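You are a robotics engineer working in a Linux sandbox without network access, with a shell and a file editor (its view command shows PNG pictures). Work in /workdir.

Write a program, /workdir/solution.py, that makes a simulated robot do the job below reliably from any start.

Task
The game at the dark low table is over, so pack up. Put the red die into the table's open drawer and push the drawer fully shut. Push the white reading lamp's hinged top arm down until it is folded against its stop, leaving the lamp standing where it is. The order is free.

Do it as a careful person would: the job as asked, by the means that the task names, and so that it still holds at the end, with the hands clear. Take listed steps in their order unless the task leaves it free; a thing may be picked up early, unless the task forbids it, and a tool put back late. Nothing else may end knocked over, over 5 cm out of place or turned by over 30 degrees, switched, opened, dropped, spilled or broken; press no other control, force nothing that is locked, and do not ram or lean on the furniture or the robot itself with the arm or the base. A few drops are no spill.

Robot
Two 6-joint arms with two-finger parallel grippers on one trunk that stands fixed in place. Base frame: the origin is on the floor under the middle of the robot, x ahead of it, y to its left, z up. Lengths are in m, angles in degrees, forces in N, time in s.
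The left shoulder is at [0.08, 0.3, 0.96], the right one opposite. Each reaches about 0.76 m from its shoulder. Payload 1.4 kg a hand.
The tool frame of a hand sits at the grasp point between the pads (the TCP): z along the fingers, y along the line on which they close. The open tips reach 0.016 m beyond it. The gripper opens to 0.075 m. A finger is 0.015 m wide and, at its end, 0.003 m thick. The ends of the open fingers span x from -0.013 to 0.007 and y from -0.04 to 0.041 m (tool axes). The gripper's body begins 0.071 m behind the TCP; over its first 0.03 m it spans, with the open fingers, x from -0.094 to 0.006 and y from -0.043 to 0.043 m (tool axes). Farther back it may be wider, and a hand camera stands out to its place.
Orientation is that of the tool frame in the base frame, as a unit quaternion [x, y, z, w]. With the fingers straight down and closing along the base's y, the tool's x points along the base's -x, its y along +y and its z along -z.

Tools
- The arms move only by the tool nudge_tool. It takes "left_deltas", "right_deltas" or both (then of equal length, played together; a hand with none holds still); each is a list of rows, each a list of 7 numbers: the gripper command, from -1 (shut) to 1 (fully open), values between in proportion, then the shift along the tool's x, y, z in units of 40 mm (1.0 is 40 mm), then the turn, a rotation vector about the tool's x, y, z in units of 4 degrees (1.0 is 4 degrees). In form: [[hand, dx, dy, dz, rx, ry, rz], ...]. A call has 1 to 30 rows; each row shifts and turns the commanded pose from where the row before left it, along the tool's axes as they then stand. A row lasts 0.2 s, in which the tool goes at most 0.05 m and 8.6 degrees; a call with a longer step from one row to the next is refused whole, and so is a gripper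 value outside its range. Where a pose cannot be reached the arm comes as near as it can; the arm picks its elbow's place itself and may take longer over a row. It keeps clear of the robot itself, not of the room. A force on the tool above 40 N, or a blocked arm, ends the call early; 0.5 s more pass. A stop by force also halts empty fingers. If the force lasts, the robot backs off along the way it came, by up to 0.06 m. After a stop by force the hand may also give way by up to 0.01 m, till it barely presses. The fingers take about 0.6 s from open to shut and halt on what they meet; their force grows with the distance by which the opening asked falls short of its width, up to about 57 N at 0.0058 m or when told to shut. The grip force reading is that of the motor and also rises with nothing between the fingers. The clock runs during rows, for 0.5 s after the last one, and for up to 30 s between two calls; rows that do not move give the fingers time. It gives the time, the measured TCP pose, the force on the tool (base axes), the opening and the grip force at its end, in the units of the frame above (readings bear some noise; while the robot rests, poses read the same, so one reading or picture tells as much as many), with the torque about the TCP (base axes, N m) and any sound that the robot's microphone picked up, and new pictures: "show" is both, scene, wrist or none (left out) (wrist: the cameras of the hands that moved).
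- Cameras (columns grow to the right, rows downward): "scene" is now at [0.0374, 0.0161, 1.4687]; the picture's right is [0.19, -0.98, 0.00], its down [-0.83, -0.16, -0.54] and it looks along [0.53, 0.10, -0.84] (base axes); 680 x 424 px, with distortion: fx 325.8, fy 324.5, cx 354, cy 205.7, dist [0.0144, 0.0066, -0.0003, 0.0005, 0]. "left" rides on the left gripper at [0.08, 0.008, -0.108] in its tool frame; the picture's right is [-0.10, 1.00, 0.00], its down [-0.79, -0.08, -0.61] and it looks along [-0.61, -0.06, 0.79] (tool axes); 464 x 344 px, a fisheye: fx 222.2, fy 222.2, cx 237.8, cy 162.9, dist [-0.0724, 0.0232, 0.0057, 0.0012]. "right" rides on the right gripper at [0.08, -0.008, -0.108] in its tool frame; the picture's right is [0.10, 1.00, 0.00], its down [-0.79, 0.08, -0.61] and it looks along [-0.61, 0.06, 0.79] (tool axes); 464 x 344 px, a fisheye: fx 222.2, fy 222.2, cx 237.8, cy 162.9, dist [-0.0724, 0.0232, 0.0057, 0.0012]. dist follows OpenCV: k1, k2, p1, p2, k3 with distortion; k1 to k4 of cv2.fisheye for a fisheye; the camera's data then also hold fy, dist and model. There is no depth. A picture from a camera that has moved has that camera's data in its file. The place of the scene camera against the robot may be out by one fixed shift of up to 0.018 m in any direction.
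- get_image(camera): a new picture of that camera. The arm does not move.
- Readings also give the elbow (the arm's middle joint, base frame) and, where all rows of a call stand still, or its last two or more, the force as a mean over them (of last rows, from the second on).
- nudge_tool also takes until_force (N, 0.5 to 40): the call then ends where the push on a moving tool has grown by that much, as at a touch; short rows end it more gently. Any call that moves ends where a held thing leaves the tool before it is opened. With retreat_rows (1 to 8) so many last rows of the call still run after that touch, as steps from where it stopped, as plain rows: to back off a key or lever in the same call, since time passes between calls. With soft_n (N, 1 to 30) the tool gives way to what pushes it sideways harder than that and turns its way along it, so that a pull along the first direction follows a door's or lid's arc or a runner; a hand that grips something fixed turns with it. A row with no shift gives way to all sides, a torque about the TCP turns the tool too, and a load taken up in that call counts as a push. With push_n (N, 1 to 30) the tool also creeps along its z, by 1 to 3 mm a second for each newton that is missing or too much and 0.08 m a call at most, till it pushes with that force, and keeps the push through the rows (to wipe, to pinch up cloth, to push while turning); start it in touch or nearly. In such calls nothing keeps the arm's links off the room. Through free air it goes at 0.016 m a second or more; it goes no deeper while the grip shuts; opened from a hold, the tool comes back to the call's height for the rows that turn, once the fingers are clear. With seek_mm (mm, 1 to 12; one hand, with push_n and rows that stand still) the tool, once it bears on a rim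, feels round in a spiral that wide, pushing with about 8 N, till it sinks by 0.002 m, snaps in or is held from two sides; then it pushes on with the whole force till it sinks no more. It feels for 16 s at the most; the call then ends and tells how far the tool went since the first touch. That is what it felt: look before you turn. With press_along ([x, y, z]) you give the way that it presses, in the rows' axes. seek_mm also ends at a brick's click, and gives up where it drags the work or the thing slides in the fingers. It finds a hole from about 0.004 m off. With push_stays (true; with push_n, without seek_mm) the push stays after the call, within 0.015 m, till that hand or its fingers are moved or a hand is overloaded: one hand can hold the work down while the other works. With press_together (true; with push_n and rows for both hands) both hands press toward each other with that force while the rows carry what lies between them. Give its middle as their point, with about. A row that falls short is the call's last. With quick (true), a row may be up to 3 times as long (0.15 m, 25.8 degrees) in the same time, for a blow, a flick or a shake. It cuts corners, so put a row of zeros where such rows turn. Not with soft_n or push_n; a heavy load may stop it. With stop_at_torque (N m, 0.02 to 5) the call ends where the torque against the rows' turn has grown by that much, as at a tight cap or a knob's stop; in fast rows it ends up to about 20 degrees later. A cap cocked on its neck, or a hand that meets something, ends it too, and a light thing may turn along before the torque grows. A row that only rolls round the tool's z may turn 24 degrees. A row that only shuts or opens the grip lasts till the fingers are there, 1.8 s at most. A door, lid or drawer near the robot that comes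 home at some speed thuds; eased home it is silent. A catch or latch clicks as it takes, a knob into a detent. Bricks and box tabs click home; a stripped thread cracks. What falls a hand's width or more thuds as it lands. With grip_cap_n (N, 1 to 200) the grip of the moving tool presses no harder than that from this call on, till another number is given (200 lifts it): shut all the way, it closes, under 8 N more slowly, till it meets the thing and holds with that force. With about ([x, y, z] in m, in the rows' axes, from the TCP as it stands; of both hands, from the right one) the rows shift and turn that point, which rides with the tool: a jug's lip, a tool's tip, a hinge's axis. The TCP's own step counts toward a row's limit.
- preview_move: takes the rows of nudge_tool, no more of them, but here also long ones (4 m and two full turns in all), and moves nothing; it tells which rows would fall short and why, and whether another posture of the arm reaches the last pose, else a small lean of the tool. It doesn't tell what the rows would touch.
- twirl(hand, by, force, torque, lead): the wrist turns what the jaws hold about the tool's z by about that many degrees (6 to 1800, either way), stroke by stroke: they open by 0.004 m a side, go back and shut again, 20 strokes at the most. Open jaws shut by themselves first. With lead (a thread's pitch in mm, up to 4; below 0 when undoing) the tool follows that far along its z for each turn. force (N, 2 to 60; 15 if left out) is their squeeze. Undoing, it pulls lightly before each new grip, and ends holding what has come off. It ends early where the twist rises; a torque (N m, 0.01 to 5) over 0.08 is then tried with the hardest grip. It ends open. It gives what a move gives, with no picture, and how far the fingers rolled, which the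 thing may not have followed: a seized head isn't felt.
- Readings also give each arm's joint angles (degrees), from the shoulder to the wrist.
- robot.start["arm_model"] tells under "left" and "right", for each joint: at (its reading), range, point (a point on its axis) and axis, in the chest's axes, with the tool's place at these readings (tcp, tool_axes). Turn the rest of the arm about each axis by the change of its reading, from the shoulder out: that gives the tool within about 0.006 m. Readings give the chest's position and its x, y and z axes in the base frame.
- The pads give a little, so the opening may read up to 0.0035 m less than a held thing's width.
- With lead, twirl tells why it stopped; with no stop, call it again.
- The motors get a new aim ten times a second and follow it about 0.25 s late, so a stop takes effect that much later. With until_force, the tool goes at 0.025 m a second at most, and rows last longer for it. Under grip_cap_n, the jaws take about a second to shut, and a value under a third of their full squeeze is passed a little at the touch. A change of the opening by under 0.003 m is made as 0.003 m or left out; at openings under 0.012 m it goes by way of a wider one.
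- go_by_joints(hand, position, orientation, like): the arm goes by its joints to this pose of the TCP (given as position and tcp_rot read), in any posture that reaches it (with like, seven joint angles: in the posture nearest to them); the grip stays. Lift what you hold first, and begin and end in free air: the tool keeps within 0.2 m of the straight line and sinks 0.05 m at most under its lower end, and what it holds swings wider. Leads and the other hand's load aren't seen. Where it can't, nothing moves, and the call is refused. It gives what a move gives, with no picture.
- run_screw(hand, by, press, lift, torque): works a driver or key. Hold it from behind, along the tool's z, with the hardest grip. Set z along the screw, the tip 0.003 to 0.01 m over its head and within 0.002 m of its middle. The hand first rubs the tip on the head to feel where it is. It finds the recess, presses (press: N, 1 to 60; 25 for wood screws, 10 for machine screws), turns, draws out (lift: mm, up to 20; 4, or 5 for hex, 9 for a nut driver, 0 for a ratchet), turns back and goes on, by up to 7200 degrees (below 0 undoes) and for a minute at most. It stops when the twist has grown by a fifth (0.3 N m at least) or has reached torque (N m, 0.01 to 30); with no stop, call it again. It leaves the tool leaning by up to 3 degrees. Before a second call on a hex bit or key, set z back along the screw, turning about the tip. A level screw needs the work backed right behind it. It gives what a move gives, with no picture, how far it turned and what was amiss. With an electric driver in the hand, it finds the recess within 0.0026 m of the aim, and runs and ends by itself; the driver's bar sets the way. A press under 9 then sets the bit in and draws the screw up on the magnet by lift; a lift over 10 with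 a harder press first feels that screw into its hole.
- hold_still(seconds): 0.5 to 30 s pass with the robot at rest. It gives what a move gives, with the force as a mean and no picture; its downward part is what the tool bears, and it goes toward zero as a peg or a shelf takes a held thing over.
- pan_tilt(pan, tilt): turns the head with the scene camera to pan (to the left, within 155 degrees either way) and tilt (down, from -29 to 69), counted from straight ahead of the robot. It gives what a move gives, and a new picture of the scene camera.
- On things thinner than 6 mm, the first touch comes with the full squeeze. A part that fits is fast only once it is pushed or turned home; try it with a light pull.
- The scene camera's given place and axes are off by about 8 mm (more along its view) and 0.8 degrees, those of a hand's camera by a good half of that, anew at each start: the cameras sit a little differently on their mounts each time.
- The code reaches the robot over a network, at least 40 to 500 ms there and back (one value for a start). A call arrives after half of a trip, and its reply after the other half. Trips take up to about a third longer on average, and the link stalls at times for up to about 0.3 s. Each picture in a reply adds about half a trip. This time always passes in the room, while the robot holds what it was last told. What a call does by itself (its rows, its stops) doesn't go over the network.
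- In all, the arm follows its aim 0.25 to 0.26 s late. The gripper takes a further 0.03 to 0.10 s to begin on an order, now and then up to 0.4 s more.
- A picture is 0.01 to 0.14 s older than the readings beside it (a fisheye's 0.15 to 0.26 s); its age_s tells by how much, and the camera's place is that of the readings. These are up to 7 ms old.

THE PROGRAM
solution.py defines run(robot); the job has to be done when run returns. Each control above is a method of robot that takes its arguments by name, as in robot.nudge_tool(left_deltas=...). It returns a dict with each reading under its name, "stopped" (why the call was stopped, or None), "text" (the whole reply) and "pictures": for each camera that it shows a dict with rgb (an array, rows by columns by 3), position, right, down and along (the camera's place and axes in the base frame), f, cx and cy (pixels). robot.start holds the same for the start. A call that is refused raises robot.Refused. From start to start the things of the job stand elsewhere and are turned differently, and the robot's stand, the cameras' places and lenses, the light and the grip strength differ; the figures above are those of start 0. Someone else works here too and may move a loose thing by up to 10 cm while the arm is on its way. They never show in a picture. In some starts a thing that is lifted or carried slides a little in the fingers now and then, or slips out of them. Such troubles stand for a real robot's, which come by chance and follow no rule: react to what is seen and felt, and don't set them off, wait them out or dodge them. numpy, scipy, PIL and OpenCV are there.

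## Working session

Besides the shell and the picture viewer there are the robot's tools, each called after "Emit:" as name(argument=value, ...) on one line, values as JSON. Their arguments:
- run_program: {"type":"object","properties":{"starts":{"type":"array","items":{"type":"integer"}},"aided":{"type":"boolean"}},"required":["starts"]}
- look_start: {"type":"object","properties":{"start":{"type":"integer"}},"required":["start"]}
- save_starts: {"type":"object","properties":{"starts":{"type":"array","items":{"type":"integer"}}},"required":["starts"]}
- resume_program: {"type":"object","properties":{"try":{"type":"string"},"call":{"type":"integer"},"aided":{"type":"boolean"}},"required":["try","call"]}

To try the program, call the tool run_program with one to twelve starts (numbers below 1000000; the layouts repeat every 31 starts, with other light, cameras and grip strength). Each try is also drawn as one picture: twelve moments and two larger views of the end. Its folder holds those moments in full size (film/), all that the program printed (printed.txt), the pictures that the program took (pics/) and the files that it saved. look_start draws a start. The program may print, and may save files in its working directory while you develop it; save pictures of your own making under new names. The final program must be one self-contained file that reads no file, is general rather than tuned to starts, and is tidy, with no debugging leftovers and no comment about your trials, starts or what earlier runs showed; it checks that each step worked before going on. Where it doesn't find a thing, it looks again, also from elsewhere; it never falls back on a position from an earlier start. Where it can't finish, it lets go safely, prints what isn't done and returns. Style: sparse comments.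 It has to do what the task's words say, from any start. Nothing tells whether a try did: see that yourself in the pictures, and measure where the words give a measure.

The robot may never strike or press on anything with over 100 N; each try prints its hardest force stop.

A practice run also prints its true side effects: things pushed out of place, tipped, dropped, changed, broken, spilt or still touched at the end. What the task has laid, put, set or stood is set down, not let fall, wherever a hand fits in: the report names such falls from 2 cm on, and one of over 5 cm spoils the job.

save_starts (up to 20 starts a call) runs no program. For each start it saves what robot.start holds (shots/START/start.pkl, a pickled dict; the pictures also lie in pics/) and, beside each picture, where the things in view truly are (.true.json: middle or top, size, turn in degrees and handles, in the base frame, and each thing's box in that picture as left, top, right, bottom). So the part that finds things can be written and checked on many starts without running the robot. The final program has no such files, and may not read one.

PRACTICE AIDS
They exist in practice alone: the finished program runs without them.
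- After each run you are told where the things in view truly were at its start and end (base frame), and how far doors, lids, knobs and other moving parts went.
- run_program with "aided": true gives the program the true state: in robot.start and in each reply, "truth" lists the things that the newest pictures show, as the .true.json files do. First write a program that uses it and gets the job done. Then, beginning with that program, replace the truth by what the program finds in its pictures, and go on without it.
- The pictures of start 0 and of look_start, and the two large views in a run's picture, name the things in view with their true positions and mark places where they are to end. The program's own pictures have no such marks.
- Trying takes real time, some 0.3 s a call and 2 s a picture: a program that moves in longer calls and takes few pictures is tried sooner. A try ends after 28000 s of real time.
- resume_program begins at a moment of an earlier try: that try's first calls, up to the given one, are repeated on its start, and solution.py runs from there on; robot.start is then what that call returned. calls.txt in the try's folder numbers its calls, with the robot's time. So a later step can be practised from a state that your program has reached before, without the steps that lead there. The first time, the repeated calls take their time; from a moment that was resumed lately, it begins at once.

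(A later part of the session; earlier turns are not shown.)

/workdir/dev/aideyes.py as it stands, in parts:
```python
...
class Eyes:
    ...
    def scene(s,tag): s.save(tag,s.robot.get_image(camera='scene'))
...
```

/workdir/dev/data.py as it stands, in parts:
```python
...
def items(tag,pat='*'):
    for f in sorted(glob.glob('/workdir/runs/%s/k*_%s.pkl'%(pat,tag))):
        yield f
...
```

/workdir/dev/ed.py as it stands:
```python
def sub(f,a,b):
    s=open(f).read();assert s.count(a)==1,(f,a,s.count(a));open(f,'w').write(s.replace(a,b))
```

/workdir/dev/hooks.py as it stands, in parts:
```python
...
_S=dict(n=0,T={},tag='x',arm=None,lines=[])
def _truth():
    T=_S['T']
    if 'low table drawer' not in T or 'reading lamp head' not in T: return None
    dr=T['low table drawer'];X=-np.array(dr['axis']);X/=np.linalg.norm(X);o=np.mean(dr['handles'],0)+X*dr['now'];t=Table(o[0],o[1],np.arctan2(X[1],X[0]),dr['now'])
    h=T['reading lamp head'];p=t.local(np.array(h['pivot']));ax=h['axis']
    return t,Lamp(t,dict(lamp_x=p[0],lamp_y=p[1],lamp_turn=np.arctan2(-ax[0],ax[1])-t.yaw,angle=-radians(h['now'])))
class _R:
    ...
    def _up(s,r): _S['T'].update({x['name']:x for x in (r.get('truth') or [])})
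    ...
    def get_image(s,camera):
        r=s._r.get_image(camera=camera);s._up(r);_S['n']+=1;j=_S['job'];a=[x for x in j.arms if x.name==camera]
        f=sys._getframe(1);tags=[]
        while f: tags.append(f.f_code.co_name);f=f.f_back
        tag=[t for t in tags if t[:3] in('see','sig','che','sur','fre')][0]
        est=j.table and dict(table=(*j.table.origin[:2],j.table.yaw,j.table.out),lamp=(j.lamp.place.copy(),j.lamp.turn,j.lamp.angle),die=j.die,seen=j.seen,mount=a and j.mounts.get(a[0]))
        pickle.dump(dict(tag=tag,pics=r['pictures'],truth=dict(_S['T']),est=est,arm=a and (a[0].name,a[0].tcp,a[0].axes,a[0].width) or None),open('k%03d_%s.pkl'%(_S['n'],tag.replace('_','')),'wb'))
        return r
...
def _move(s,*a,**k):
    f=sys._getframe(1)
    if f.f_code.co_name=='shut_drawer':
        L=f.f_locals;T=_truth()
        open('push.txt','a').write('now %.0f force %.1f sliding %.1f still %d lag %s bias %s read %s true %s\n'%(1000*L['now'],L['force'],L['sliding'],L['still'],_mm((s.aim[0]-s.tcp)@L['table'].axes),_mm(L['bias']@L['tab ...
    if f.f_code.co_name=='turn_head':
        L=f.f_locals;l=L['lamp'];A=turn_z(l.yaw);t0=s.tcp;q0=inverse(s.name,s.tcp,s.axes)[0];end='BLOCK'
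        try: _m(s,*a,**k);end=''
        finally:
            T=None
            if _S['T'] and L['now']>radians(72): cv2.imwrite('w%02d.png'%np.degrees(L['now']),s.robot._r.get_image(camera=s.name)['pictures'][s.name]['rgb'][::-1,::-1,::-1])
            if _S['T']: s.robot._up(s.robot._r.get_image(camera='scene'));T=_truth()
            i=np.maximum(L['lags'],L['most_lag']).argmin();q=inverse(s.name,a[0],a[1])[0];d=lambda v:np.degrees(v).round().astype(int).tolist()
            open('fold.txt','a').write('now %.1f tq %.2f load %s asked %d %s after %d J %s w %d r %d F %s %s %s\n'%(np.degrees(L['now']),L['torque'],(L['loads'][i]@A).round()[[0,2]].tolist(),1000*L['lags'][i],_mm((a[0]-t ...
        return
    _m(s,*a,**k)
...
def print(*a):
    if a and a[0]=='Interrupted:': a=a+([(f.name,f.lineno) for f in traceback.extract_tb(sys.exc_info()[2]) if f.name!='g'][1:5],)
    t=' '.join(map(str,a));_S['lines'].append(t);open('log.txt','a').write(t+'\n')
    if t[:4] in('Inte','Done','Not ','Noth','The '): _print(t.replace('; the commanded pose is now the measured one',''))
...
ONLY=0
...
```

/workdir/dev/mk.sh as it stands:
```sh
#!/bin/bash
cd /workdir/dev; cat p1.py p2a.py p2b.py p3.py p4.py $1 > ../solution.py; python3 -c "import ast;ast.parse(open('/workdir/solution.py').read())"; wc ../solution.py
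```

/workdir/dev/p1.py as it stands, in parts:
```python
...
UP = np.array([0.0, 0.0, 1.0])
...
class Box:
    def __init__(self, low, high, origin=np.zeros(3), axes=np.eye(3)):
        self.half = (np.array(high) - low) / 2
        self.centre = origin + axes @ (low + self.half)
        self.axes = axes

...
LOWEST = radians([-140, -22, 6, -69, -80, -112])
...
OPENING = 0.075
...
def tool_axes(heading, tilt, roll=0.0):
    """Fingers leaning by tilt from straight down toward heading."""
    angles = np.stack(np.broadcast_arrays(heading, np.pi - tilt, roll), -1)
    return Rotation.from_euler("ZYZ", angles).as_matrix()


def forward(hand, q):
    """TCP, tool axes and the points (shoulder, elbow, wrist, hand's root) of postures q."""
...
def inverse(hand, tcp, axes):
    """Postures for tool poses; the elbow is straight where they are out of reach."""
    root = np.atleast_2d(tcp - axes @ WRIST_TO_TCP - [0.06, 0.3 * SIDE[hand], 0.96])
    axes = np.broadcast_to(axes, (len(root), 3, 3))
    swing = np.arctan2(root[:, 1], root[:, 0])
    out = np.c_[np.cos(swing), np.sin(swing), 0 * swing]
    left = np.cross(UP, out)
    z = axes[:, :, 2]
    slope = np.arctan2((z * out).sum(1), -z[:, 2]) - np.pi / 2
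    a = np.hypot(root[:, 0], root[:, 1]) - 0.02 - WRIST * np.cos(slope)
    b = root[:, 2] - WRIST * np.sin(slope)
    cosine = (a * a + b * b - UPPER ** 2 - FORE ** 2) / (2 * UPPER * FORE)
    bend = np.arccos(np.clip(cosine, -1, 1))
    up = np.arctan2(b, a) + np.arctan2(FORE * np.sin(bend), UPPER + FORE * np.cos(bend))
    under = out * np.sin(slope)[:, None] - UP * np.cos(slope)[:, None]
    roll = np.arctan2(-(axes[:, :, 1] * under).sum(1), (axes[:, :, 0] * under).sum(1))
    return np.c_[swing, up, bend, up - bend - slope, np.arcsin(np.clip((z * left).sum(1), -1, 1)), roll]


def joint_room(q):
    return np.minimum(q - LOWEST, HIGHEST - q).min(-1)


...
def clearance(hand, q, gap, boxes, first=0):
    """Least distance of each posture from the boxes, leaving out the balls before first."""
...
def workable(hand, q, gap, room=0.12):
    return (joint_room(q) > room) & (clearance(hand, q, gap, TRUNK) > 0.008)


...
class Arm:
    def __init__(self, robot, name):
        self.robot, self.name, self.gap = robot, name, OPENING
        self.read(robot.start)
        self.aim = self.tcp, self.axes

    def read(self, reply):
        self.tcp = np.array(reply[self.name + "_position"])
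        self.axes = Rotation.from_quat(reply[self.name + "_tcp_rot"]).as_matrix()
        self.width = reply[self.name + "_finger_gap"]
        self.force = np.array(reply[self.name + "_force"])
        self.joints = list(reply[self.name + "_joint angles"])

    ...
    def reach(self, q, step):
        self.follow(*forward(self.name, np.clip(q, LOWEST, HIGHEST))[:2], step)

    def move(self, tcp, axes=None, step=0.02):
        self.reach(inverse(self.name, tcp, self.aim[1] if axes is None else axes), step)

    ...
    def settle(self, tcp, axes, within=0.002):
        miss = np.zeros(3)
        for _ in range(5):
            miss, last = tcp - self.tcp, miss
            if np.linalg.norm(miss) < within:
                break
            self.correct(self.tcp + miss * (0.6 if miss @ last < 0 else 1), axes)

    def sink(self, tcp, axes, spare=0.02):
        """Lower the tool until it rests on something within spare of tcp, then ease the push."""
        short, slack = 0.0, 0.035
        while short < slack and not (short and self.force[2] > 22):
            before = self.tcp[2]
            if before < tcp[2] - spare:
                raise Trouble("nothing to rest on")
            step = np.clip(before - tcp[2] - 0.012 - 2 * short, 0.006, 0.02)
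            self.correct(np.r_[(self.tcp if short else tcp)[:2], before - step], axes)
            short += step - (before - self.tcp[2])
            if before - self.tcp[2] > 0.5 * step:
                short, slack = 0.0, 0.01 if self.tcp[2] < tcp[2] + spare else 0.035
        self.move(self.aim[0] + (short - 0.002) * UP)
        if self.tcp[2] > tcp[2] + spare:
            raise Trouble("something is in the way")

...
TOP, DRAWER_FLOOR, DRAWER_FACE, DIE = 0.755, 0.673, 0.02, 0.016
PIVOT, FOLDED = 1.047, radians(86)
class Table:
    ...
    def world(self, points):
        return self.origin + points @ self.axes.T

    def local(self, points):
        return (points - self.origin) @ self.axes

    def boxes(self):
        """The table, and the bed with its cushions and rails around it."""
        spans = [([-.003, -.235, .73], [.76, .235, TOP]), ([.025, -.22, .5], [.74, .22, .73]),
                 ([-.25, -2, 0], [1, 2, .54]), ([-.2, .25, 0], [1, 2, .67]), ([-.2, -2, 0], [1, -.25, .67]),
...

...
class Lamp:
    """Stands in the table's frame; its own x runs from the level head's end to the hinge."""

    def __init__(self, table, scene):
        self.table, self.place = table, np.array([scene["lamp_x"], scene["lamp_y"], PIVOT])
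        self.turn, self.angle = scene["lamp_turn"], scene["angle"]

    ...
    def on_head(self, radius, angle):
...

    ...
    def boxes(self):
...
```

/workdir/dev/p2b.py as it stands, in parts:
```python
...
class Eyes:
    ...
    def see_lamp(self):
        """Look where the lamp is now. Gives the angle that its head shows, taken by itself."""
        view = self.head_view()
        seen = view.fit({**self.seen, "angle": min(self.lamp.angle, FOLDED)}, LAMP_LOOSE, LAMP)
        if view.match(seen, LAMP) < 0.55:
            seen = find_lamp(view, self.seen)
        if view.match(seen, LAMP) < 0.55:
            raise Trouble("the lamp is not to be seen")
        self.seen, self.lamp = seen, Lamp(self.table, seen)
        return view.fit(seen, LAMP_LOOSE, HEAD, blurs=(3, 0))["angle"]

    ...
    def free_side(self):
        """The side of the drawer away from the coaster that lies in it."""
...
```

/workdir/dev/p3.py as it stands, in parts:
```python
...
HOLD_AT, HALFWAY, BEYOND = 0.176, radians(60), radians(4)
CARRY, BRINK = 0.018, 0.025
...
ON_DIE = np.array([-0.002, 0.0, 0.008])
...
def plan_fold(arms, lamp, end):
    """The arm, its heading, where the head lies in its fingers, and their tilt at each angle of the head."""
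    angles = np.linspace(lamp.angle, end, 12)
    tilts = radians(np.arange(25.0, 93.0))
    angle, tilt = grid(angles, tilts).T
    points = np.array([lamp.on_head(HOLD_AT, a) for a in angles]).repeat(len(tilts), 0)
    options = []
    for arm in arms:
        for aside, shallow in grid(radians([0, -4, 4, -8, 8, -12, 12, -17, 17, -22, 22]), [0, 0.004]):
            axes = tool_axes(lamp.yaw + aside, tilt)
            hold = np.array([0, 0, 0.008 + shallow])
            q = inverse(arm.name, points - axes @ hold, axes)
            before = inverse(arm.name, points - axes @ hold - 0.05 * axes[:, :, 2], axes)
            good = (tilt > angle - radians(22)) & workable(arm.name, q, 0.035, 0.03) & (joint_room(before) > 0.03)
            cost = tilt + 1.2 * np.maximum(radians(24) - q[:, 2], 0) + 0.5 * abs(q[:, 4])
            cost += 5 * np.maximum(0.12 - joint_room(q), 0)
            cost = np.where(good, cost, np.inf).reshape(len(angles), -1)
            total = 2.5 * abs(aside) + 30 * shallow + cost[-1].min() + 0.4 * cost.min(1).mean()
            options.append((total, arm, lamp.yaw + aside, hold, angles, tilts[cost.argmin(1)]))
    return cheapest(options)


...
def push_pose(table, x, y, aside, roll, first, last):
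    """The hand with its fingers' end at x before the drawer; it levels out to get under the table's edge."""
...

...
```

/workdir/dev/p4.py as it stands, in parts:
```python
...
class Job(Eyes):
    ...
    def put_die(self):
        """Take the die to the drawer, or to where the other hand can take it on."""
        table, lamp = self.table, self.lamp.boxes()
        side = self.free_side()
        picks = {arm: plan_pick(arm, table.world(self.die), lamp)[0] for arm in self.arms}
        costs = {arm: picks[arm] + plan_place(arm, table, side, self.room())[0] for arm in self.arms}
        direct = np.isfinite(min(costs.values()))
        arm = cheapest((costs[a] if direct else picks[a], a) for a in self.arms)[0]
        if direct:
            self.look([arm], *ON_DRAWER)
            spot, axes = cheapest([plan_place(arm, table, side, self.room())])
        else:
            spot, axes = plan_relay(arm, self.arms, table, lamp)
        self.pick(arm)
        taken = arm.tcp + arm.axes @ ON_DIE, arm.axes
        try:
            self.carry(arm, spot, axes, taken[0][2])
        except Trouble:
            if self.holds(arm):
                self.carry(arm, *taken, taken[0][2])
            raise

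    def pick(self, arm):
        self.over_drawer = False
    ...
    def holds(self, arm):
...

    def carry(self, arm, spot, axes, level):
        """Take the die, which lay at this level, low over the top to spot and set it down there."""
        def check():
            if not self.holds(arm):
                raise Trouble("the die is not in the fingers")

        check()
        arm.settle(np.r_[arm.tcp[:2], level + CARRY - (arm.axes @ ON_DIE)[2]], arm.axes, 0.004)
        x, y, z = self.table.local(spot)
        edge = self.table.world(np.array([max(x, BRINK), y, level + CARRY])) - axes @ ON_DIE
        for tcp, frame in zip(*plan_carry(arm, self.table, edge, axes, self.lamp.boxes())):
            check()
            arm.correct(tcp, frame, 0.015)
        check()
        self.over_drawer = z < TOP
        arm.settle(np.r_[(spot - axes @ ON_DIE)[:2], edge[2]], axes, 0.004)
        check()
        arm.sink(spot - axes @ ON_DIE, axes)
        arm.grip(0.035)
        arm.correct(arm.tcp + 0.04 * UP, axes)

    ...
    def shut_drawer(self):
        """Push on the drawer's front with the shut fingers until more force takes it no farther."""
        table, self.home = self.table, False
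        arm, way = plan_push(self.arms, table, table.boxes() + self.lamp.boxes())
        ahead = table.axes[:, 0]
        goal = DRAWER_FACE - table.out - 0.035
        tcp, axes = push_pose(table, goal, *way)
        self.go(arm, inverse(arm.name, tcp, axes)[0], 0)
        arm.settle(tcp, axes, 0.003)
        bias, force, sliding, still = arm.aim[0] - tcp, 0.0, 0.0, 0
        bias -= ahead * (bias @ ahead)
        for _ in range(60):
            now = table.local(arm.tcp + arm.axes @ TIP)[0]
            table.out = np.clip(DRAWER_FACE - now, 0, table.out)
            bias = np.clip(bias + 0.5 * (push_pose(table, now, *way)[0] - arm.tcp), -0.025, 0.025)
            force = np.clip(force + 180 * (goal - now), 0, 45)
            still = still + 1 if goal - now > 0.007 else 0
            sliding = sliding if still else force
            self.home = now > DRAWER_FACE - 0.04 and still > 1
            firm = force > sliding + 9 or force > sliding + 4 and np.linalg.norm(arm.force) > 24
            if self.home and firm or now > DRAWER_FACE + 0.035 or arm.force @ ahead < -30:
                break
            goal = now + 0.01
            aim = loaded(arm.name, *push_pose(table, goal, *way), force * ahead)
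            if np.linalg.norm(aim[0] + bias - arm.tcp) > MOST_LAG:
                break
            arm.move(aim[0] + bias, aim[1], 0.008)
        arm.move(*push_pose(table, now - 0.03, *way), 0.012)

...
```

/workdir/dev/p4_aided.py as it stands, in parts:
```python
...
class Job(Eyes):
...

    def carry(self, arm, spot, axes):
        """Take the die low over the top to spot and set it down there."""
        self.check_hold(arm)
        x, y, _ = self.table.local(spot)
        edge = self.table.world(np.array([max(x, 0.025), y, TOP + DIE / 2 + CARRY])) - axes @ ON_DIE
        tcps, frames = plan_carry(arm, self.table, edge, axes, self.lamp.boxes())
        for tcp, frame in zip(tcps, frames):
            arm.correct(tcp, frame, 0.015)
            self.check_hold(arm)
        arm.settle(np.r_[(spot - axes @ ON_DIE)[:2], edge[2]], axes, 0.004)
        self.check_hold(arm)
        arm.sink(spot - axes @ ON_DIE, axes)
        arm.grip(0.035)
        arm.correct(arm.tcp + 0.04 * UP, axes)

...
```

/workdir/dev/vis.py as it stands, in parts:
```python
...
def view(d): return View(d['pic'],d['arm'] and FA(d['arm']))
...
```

View /workdir/pics/m.png

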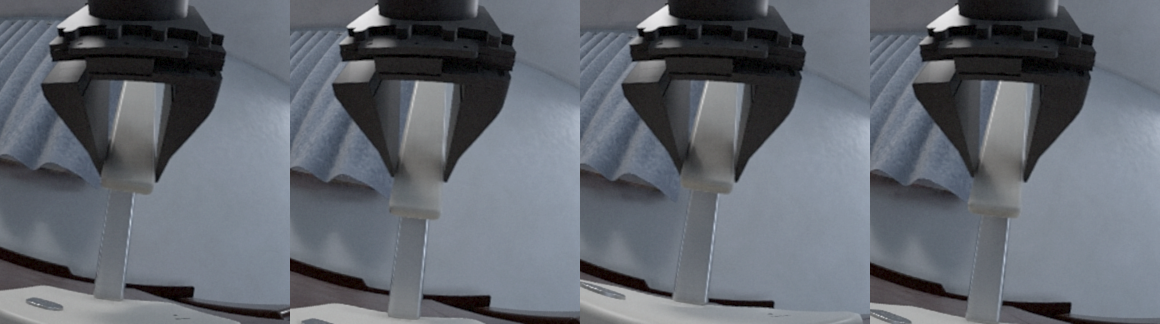

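```bash
cd /workdir/dev && python3 - <<'E'
from ed import sub
sub('p1.py','''        self.robot, self.name, self.gap = robot, name, OPENING
''','''        self.robot, self.name, self.gap = robot, name, OPENING
        self.high = 0.006  # By how much the fingers' height reads too high.
''')
sub('p2b.py','''        self.seen, self.lamp = seen, Lamp(self.table, seen)
        return view.fit''','''        self.seen = seen
        self.lamp = Lamp(self.table, seen, self.lamp.place[2])
        return view.fit''')
sub('p1.py','''    def __init__(self, table, scene):
        self.table, self.place = table, np.array([scene["lamp_x"], scene["lamp_y"], PIVOT])
''','''    def __init__(self, table, scene, height=PIVOT):
        self.table, self.place = table, np.array([scene["lamp_x"], scene["lamp_y"], height])
''')
sub('p4.py','''        table, lamp = self.table, self.lamp.boxes()
        side = self.free_side()
''','''        table, lamp, self.sighted = self.table, self.lamp.boxes(), None
        side = self.free_side()
''')
sub('p4.py','''        taken = arm.tcp + arm.axes @ ON_DIE, arm.axes
        try:
            self.carry(arm, spot, axes, taken[0][2])
        except Trouble:
            if self.holds(arm):
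                self.carry(arm, *taken, taken[0][2])
            raise
''','''        taken = arm.tcp + arm.axes @ ON_DIE, arm.axes
        arm.high = taken[0][2] - TOP - DIE / 2
        try:
            self.carry(arm, spot + arm.high * UP, axes)
        except Trouble:
            if self.holds(arm):
                self.carry(arm, *taken)
            raise
''')
sub('p4.py','''    def carry(self, arm, spot, axes, level):
        """Take the die, which lay at this level, low over the top to spot and set it down there."""
''','''    def carry(self, arm, spot, axes):
        """Take the die low over the top to spot and set it down there."""
''')
sub('p4.py','''        arm.settle(np.r_[arm.tcp[:2], level + CARRY - (arm.axes @ ON_DIE)[2]], arm.axes, 0.004)
        x, y, z = self.table.local(spot)
        edge = self.table.world(np.array([max(x, BRINK), y, level + CARRY])) - axes @ ON_DIE
''','''        level = TOP + DIE / 2 + arm.high + CARRY
        arm.settle(np.r_[arm.tcp[:2], level - (arm.axes @ ON_DIE)[2]], arm.axes, 0.004)
        x, y, _ = self.table.local(spot)
        edge = self.table.world(np.array([max(x, BRINK), y, level])) - axes @ ON_DIE
''')
sub('p4.py','''        self.over_drawer = z < TOP
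''','''        self.over_drawer = x < 0
''')
sub('p4.py','''        goal = DRAWER_FACE - table.out - 0.035
        tcp, axes = push_pose(table, goal, *way)
''','''
        def pose(x):
            tcp, axes = push_pose(table, x, *way)
            return tcp + np.clip(arm.high, 0, 0.015) * UP, axes

        goal = DRAWER_FACE - table.out - 0.035
        tcp, axes = pose(goal)
''')
sub('p4.py','(push_pose(table, now, *way)[0] - arm.tcp)','(pose(now)[0] - arm.tcp)')
sub('p4.py','*push_pose(table, goal, *way), force * ahead)','*pose(goal), force * ahead)')
sub('p4.py','arm.move(*push_pose(table, now - 0.03, *way), 0.012)','arm.move(*pose(now - 0.03), 0.012)')
sub('hooks.py',"if _S['T'] and L['now']>radians(72): cv2","if 0: cv2")
sub('hooks.py',"if _S['T']: s.robot._up(s.robot._r.get_image(camera='scene'));T=_truth()","if ONLY and _S['T']: s.robot._up(s.robot._r.get_image(camera='scene'));T=_truth()")
E
./mk.sh hooks.py
```

```text
 1308  7690 65716 ../solution.py
```

Emit:
run_program(starts=[104,113])

```text
start 104: the program ran to its end; ended at 291 s after 195 calls; force stops 0; side effects: none; picture: runs/039_start104/film.png
truly, at the start (base frame, m): dice middle [0.553, 0.049, 0.763], turned -28.0 degrees; inside of the low table drawer top [0.624, -0.016, 0.673], turned -45.0 degrees; low table drawer middle [0.6, -0.039, 0.683], slid to 0.12 (shut 0.0, open 0.22); reading lamp head middle [0.722, -0.059, 1.047], turned to -0.0 degrees (shut -86.0, open 0.0); coaster middle [0.546, -0.008, 0.676], turned -45.0 degrees; cushion middle [0.543, 0.559, 0.564]
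truly, at the end (base frame, m): low table drawer middle [0.685, 0.046, 0.683], slid to 0.0 (shut 0.0, open 0.22); reading lamp head middle [0.774, -0.003, 0.962], turned to -83.5 degrees (shut -86.0, open 0.0)
truly, parts that move: low table drawer slides from 0 (shut) to 220 (open) mm: 120 at the start, -0 to 120 on the way, 0 at the end; reading lamp head turns from -86 (shut) to 0 (open) degrees: -0 at the start, -83.5 to -0 on the way, -83.5 at the end; reading lamp key slides from 0 (shut) to 1 (open) mm: -0 at the start, -0 to -0 on the way, -0 at the end
Interrupted: the fingers missed the lamp's head [('fold_lamp', 1019)]
Interrupted: no arm reaches it [('fold_lamp', 999), ('plan_fold', 810), ('cheapest', 34)]
Interrupted: no arm reaches it [('fold_lamp', 999), ('plan_fold', 810), ('cheapest', 34)]
Interrupted: no arm reaches it [('fold_lamp', 999), ('plan_fold', 810), ('cheapest', 34)]
Interrupted: no arm reaches it [('fold_lamp', 999), ('plan_fold', 810), ('cheapest', 34)]
Not done: fold the lamp

start 113: the program ran to its end; ended at 299 s after 236 calls; force stops 0; side effects: none; picture: runs/039_start113/film.png
truly, at the start (base frame, m): dice middle [0.606, 0.064, 0.763], turned -96.0 degrees; inside of the low table drawer top [0.55, -0.058, 0.673], turned -135.0 degrees; low table drawer middle [0.527, -0.035, 0.683], slid to 0.12 (shut 0.0, open 0.22); reading lamp head middle [0.507, -0.156, 1.047], turned to -0.0 degrees (shut -86.0, open 0.0); reading lamp middle [0.549, -0.198, 0.905], turned -135.0 degrees; reading lamp key middle [0.547, -0.15, 0.776], slid to -0.0 (shut 0.0, open 0.001); coaster middle [0.557, 0.02, 0.676], turned -135.0 degrees; bolster middle [0.535, -0.52, 0.582]; low table middle [0.775, -0.283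, 0.632], turned -135.0 degrees
truly, at the end (base frame, m): dice middle [0.549, -0.113, 0.681], turned -132.0 degrees; low table drawer middle [0.612, -0.12, 0.683], slid to 0.0 (shut 0.0, open 0.22); reading lamp head middle [0.563, -0.212, 0.962], turned to -85.8 degrees (shut -86.0, open 0.0)
truly, parts that move: low table drawer slides from 0 (shut) to 220 (open) mm: 120 at the start, -0 to 120 on the way, 0 at the end; reading lamp head turns from -86 (shut) to 0 (open) degrees: -0 at the start, -86 to -0 on the way, -85.8 at the end; reading lamp key slides from 0 (shut) to 1 (open) mm: -0 at the start, -0 to -0 on the way, -0 at the end
Interrupted: the die is not in the fingers [('put_die', 1084), ('carry', 1119), ('check', 1117)]
Done.
```

```bash
cd /workdir/runs && head -13 039_start104/log.txt | cut -c1-110; awk '$2>77' 039_start104/fold.txt | sed 's/, /,/g; s/\.0//g; s/None//'; echo; sed -n 10,32p 039_start113/log.txt | cut -c1-110; grep -E "^left (sink|carry)" 039_start113/trace.txt | sed -E 's/rot .* -> /-> /' | cut -c6- | sed 's/, /,/g; s/\.0//g' | tail -24
```

```text
table [581, -64] out 121  home False
see ang -0.2 turn 0.1 at [186, -102, 0]
sight ang -0.8 turn -0.0 at [186, -102, -8]
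sight ang -0.8 turn -0.0 at [186, -102, -9]
 pushed to 62.6 hinge 1.61 lag 84
see ang 61.3 turn 1.1 at [184, -101, -9]
sight ang 59.3 turn -0.1 at [184, -101, -7]
Interrupted: the fingers missed the lamp's head [('fold_lamp', 1019)]
see ang 61.4 turn 1.2 at [184, -101, -7]
Interrupted: no arm reaches it [('fold_lamp', 999), ('plan_fold', 810), ('cheapest', 34)]
see ang 61.6 turn 1.4 at [184, -101, -7]
Interrupted: no arm reaches it [('fold_lamp', 999), ('plan_fold', 810), ('cheapest', 34)]
see ang 61.6 turn 1.4 at [184, -101, -7]
now 80.4 tq 1.24 load [6,-6] asked 80 [1,28,-75] after 78 J [84,33,-21] w 34 r 179 F [-14,4,8]  
now 84.2 tq 1.25 load [7,-4] asked 88 [0,31,-83] after 105 J [92,16,-17] w 34 r 160 F [-3,1,3]  BLOCK

die [15, 132, 763]  
table [504, -35] out 120  home False
die [23, 142, 775]  ('tcp', [-8, -11, 56])
die [21, 138, 779]  ('tcp', [1, 4, 61])
die [16, 136, 780]  ('tcp', [3, 1, 23])
die [13, 134, 781]  ('tcp', [4, 2, 15])
 grip left 0
Interrupted: the die is not in the fingers [('put_die', 1084), ('carry', 1119), ('check', 1117)]
die [15, 132, 763]  
table [504, -35] out 120  home False
die [27, 144, 774]  ('tcp', [-12, -13, 61])
die [24, 140, 778]  ('tcp', [1, 5, 60])
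die [18, 137, 779]  ('tcp', [6, 2, 30])
die [12, 135, 779]  ('tcp', [6, 3, 5])
die [10, 133, 779]  ('tcp', [7, 3, 3])
die [9, 134, 780]  ('tcp', [0, 0, 3])
 grip left 15
die [-22, -36, 681]  
table [504, -35] out 120  home False
table [504, -35] out 26  home True
see ang 86.8 turn -0.8 at [184, -98, 23]
Done.
[[2], [44, 4, 8, 2, 3, 3], [6, 1], [49, 3, 10, 1], [7, 0], [4, 8, 4, 8, 7, 4], [31, 10, 6, 5, 4, 6], [4, 1], [
sink n23 err [0,0,-6] -> [-1,1,-4] F [0,0,1]
sink n23 err [0,0,-6] -> [-1,0,-1] F [-3,2,1]
sink n23 err [-3,3,-6] -> [-4,2,-4] F [0,-0,2]
sink n23 err [0,0,-6] -> [1,1,-6] F [-8,3,4]
sink n23 err [0,0,-6] -> [-1,0,-5] F [-9,5,6]
sink n24 err [-1,1,-6] -> [1,0,1] F [2,-1,-0]
sink n24 err [1,0,-6] -> [-2,1,-6] F [-0,1,1]
sink n24 err [0,0,-6] -> [0,-1,-1] F [-11,6,1]
sink n24 err [-2,0,-6] -> [-3,2,-6] F [7,-4,4]
sink n24 err [0,0,-6] -> [-1,0,-5] F [-3,0,4]
carry n25 err [-28,-32,-1] -> [1,-3,4] F [3,-2,-0]
carry n25 err [-26,-35,3] -> [-1,1,0] F [1,-0,-1]
carry n25 err [-28,-31,-1] -> [0,0,0] F [5,-4,-2]
carry n25 err [-28,-32,-1] -> [-1,0,-1] F [7,-6,-3]
sink n25 err [0,0,-20] -> [-4,3,-15] F [-1,-1,2]
sink n25 err [0,0,-20] -> [5,-5,7] F [-4,3,1]
sink n25 err [1,-1,-20] -> [0,1,-1] F [-5,4,4]
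sink n25 err [0,1,-20] -> [-1,1,-1] F [-2,2,4]
sink n25 err [-1,1,-17] -> [1,0,0] F [-2,2,2]
sink n25 err [1,0,-6] -> [0,-1,0] F [-4,2,2]
sink n25 err [0,-1,-6] -> [0,-1,-4] F [-6,6,6]
sink n25 err [0,0,-6] -> [0,0,-5] F [-11,8,9]
sink n25 err [0,0,-6] -> [1,1,-5] F [-11,9,14]
carry n25 err [0,0,40] -> [-3,2,11] F [3,-3,-4]
```

```bash
cd /workdir/dev && python3 - <<'E'
from ed import sub
sub('p1.py','''                short, slack = 0.0, 0.01 if self.tcp[2] < tcp[2] + spare else 0.035
''','''                short, slack = 0.0, np.clip(1.6 * (self.tcp[2] - tcp[2]), 0.01, 0.035)
''')
sub('p1.py','''    """Postures for tool poses; the elbow is straight where they are out of reach."""''','''    """Postures for tool poses; the elbow is at its limit where they are out of reach."""''')
sub('p1.py','''np.arccos(np.clip(cosine, -1, 1))''','''np.arccos(np.clip(cosine, -1, np.cos(LOWEST[2])))''')
sub('p3.py','''            q = inverse(arm.name, points - axes @ hold, axes)
            before = inverse(arm.name, points - axes @ hold - 0.05 * axes[:, :, 2], axes)
            good = (tilt > angle - radians(22)) & workable(arm.name, q, 0.035, 0.03) & (joint_room(before) > 0.03)
            cost = tilt + 1.2 * np.maximum(radians(24) - q[:, 2], 0) + 0.5 * abs(q[:, 4])
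''','''            tcps = points - axes @ hold
            q = inverse(arm.name, tcps, axes)
            lack = np.linalg.norm(forward(arm.name, q)[0] - tcps, axis=1)
            good = (tilt > angle - radians(22)) & (lack < 0.02) & workable(arm.name, q, 0.035, -1e-6)
            good &= joint_room(inverse(arm.name, tcps - 0.05 * axes[:, :, 2], axes)) > 0.03
            cost = tilt + 1.2 * np.maximum(radians(24) - q[:, 2], 0) + 0.5 * abs(q[:, 4]) + 150 * lack
''')
E
cat > h23.py <<'E'
exec(open('p1.py').read()+open('p3.py').read())
class A:
    def __init__(s,n): s.name=n
for name,(px,py,yaw) in {'L0':(.787,.006,45),'L3':(.716,.076,45),'L7':(.716,.147,45)}.items():
  for dx in (-.004,0,.004,.008,.014):
    t=Table(0,0,radians(yaw),.12);t.origin[:2]=np.array([px,py])-(t.axes@[.184-dx,-.1,0])[:2]
    l=Lamp(t,dict(lamp_x=.184,lamp_y=-.1,lamp_turn=0,angle=radians(60)))
    arm,h,hold,an,ti=plan_fold([A('left'),A('right')],l,FOLDED)
    ax=tool_axes(h,ti[-1]);w=l.on_head(HOLD_AT,FOLDED)-ax@hold;q=inverse(arm.name,w,ax)
    print(name,dx,arm.name,'aside %.0f'%np.degrees(h-l.yaw),hold[2],'tilts',np.degrees(ti[[0,4,8,10,11]]).round().tolist(),'q',np.degrees(q[0]).round().tolist(),'lack %.1f'%(1000*np.linalg.norm(forward(arm.name,q)[0]-w)),'clear %.0f'%(1000*clearance(arm.name,q,.035,t.boxes())[0]))
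E
python3 h23.py
```

```text
L0 -0.004 right aside -12 0.012 tilts [59.0, 66.0, 75.0, 84.0, 87.0] q [19.0, 6.0, 20.0, -11.0, 14.0, -1.0] lack 0.0 clear 14
L0 0 right aside -12 0.012 tilts [60.0, 67.0, 77.0, 86.0, 88.0] q [19.0, 3.0, 15.0, -10.0, 14.0, -0.0] lack 0.0 clear 12
L0 0.004 right aside -17 0.012 tilts [61.0, 67.0, 78.0, 87.0, 89.0] q [21.0, 3.0, 15.0, -11.0, 7.0, -0.0] lack 0.0 clear 10
L0 0.008 right aside -22 0.012 tilts [61.0, 68.0, 79.0, 88.0, 92.0] q [23.0, -1.0, 11.0, -14.0, 0.0, 0.0] lack 0.0 clear 3
L0 0.014 right aside -22 0.012 tilts [63.0, 70.0, 83.0, 91.0, 92.0] q [23.0, -3.0, 6.0, -11.0, 0.0, 0.0] lack 3.7 clear 3
L3 -0.004 right aside 0 0.008 tilts [51.0, 57.0, 65.0, 70.0, 72.0] q [26.0, 15.0, 23.0, 11.0, 18.0, -6.0] lack 0.0 clear 51
L3 0 right aside 0 0.008 tilts [52.0, 58.0, 66.0, 71.0, 74.0] q [26.0, 14.0, 24.0, 7.0, 19.0, -6.0] lack 0.0 clear 46
L3 0.004 right aside 0 0.008 tilts [53.0, 59.0, 67.0, 73.0, 76.0] q [26.0, 13.0, 24.0, 4.0, 19.0, -5.0] lack 0.0 clear 41
L3 0.008 right aside 0 0.008 tilts [54.0, 60.0, 69.0, 75.0, 78.0] q [26.0, 12.0, 24.0, 1.0, 19.0, -4.0] lack 0.0 clear 36
L3 0.014 right aside 0 0.008 tilts [56.0, 62.0, 71.0, 78.0, 82.0] q [26.0, 10.0, 24.0, -5.0, 19.0, -3.0] lack 0.0 clear 26
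L7 -0.004 right aside 0 0.012 tilts [59.0, 66.0, 77.0, 87.0, 89.0] q [31.0, 3.0, 15.0, -11.0, 14.0, -0.0] lack 0.0 clear 10
L7 0 right aside -4 0.012 tilts [59.0, 67.0, 78.0, 87.0, 90.0] q [32.0, 1.0, 13.0, -12.0, 9.0, 0.0] lack 0.0 clear 7
L7 0.004 left aside -12 0.008 tilts [63.0, 64.0, 65.0, 67.0, 68.0] q [-24.0, 19.0, 25.0, 31.0, 51.0, -30.0] lack 0.0 clear 61
L7 0.008 left aside -12 0.008 tilts [63.0, 64.0, 66.0, 67.0, 68.0] q [-24.0, 19.0, 24.0, 31.0, 51.0, -30.0] lack 0.0 clear 61
L7 0.014 left aside -12 0.008 tilts [63.0, 64.0, 66.0, 68.0, 69.0] q [-24.0, 18.0, 25.0, 29.0, 51.0, -28.0] lack 0.0 clear 59
```

```bash
cd /workdir/dev; ls; cat mk.sh; wc -l p1* p2a* p2b* p3* p4* hooks.py
```

```text
P.json
aid1.py
aid2.py
aid3.py
aid4.py
aid5.py
aid6.py
aid7.py
aid8.py
aidbase.py
aideyes.py
arm0.py
c1.py
data.py
ds.py
e1.py
ed.py
f1.py
f2.py
f3.py
f4.py
f5.py
first.pkl
g1.py
g10.py
g11.py
g12.py
g13.py
g14.py
g15.py
g16.py
g2.py
g3.py
g4.py
g5.py
g6.py
g7.py
g8.py
g9.py
h1.py
h10.py
h11.py
h12.py
h13.py
h14.py
h15.py
h16.py
h17.py
h18.py
h19.py
h2.py
h20.py
h21.py
h22.py
h23.py
h3.py
h4.py
h5.py
h6.py
h7.py
h8.py
h9.py
hooks.py
hooks_lamp.py
lib0.py
mk.sh
mont.py
p1.py
p2a.py
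p2a_old.py
p2b.py
p3.py
p4.py
p4_aided.py
peek.py
plan.py
seen.pkl
shapes.py
show.py
t1.py
t10.py
t2.py
t3.py
t4.py
t5.py
t6.py
t7.py
t8.py
t9.py
v1.py
v2.py
vis.py
x1.py
xl.py
xl2.py
#!/bin/bash
cd /workdir/dev; cat p1.py p2a.py p2b.py p3.py p4.py $1 > ../solution.py; python3 -c "import ast;ast.parse(open('/workdir/solution.py').read())"; wc ../solution.py
  360 p1.py
  204 p2a.py
  196 p2a_old.py
  212 p2b.py
  155 p3.py
  271 p4.py
  208 p4_aided.py
  108 hooks.py
 1714 total
```

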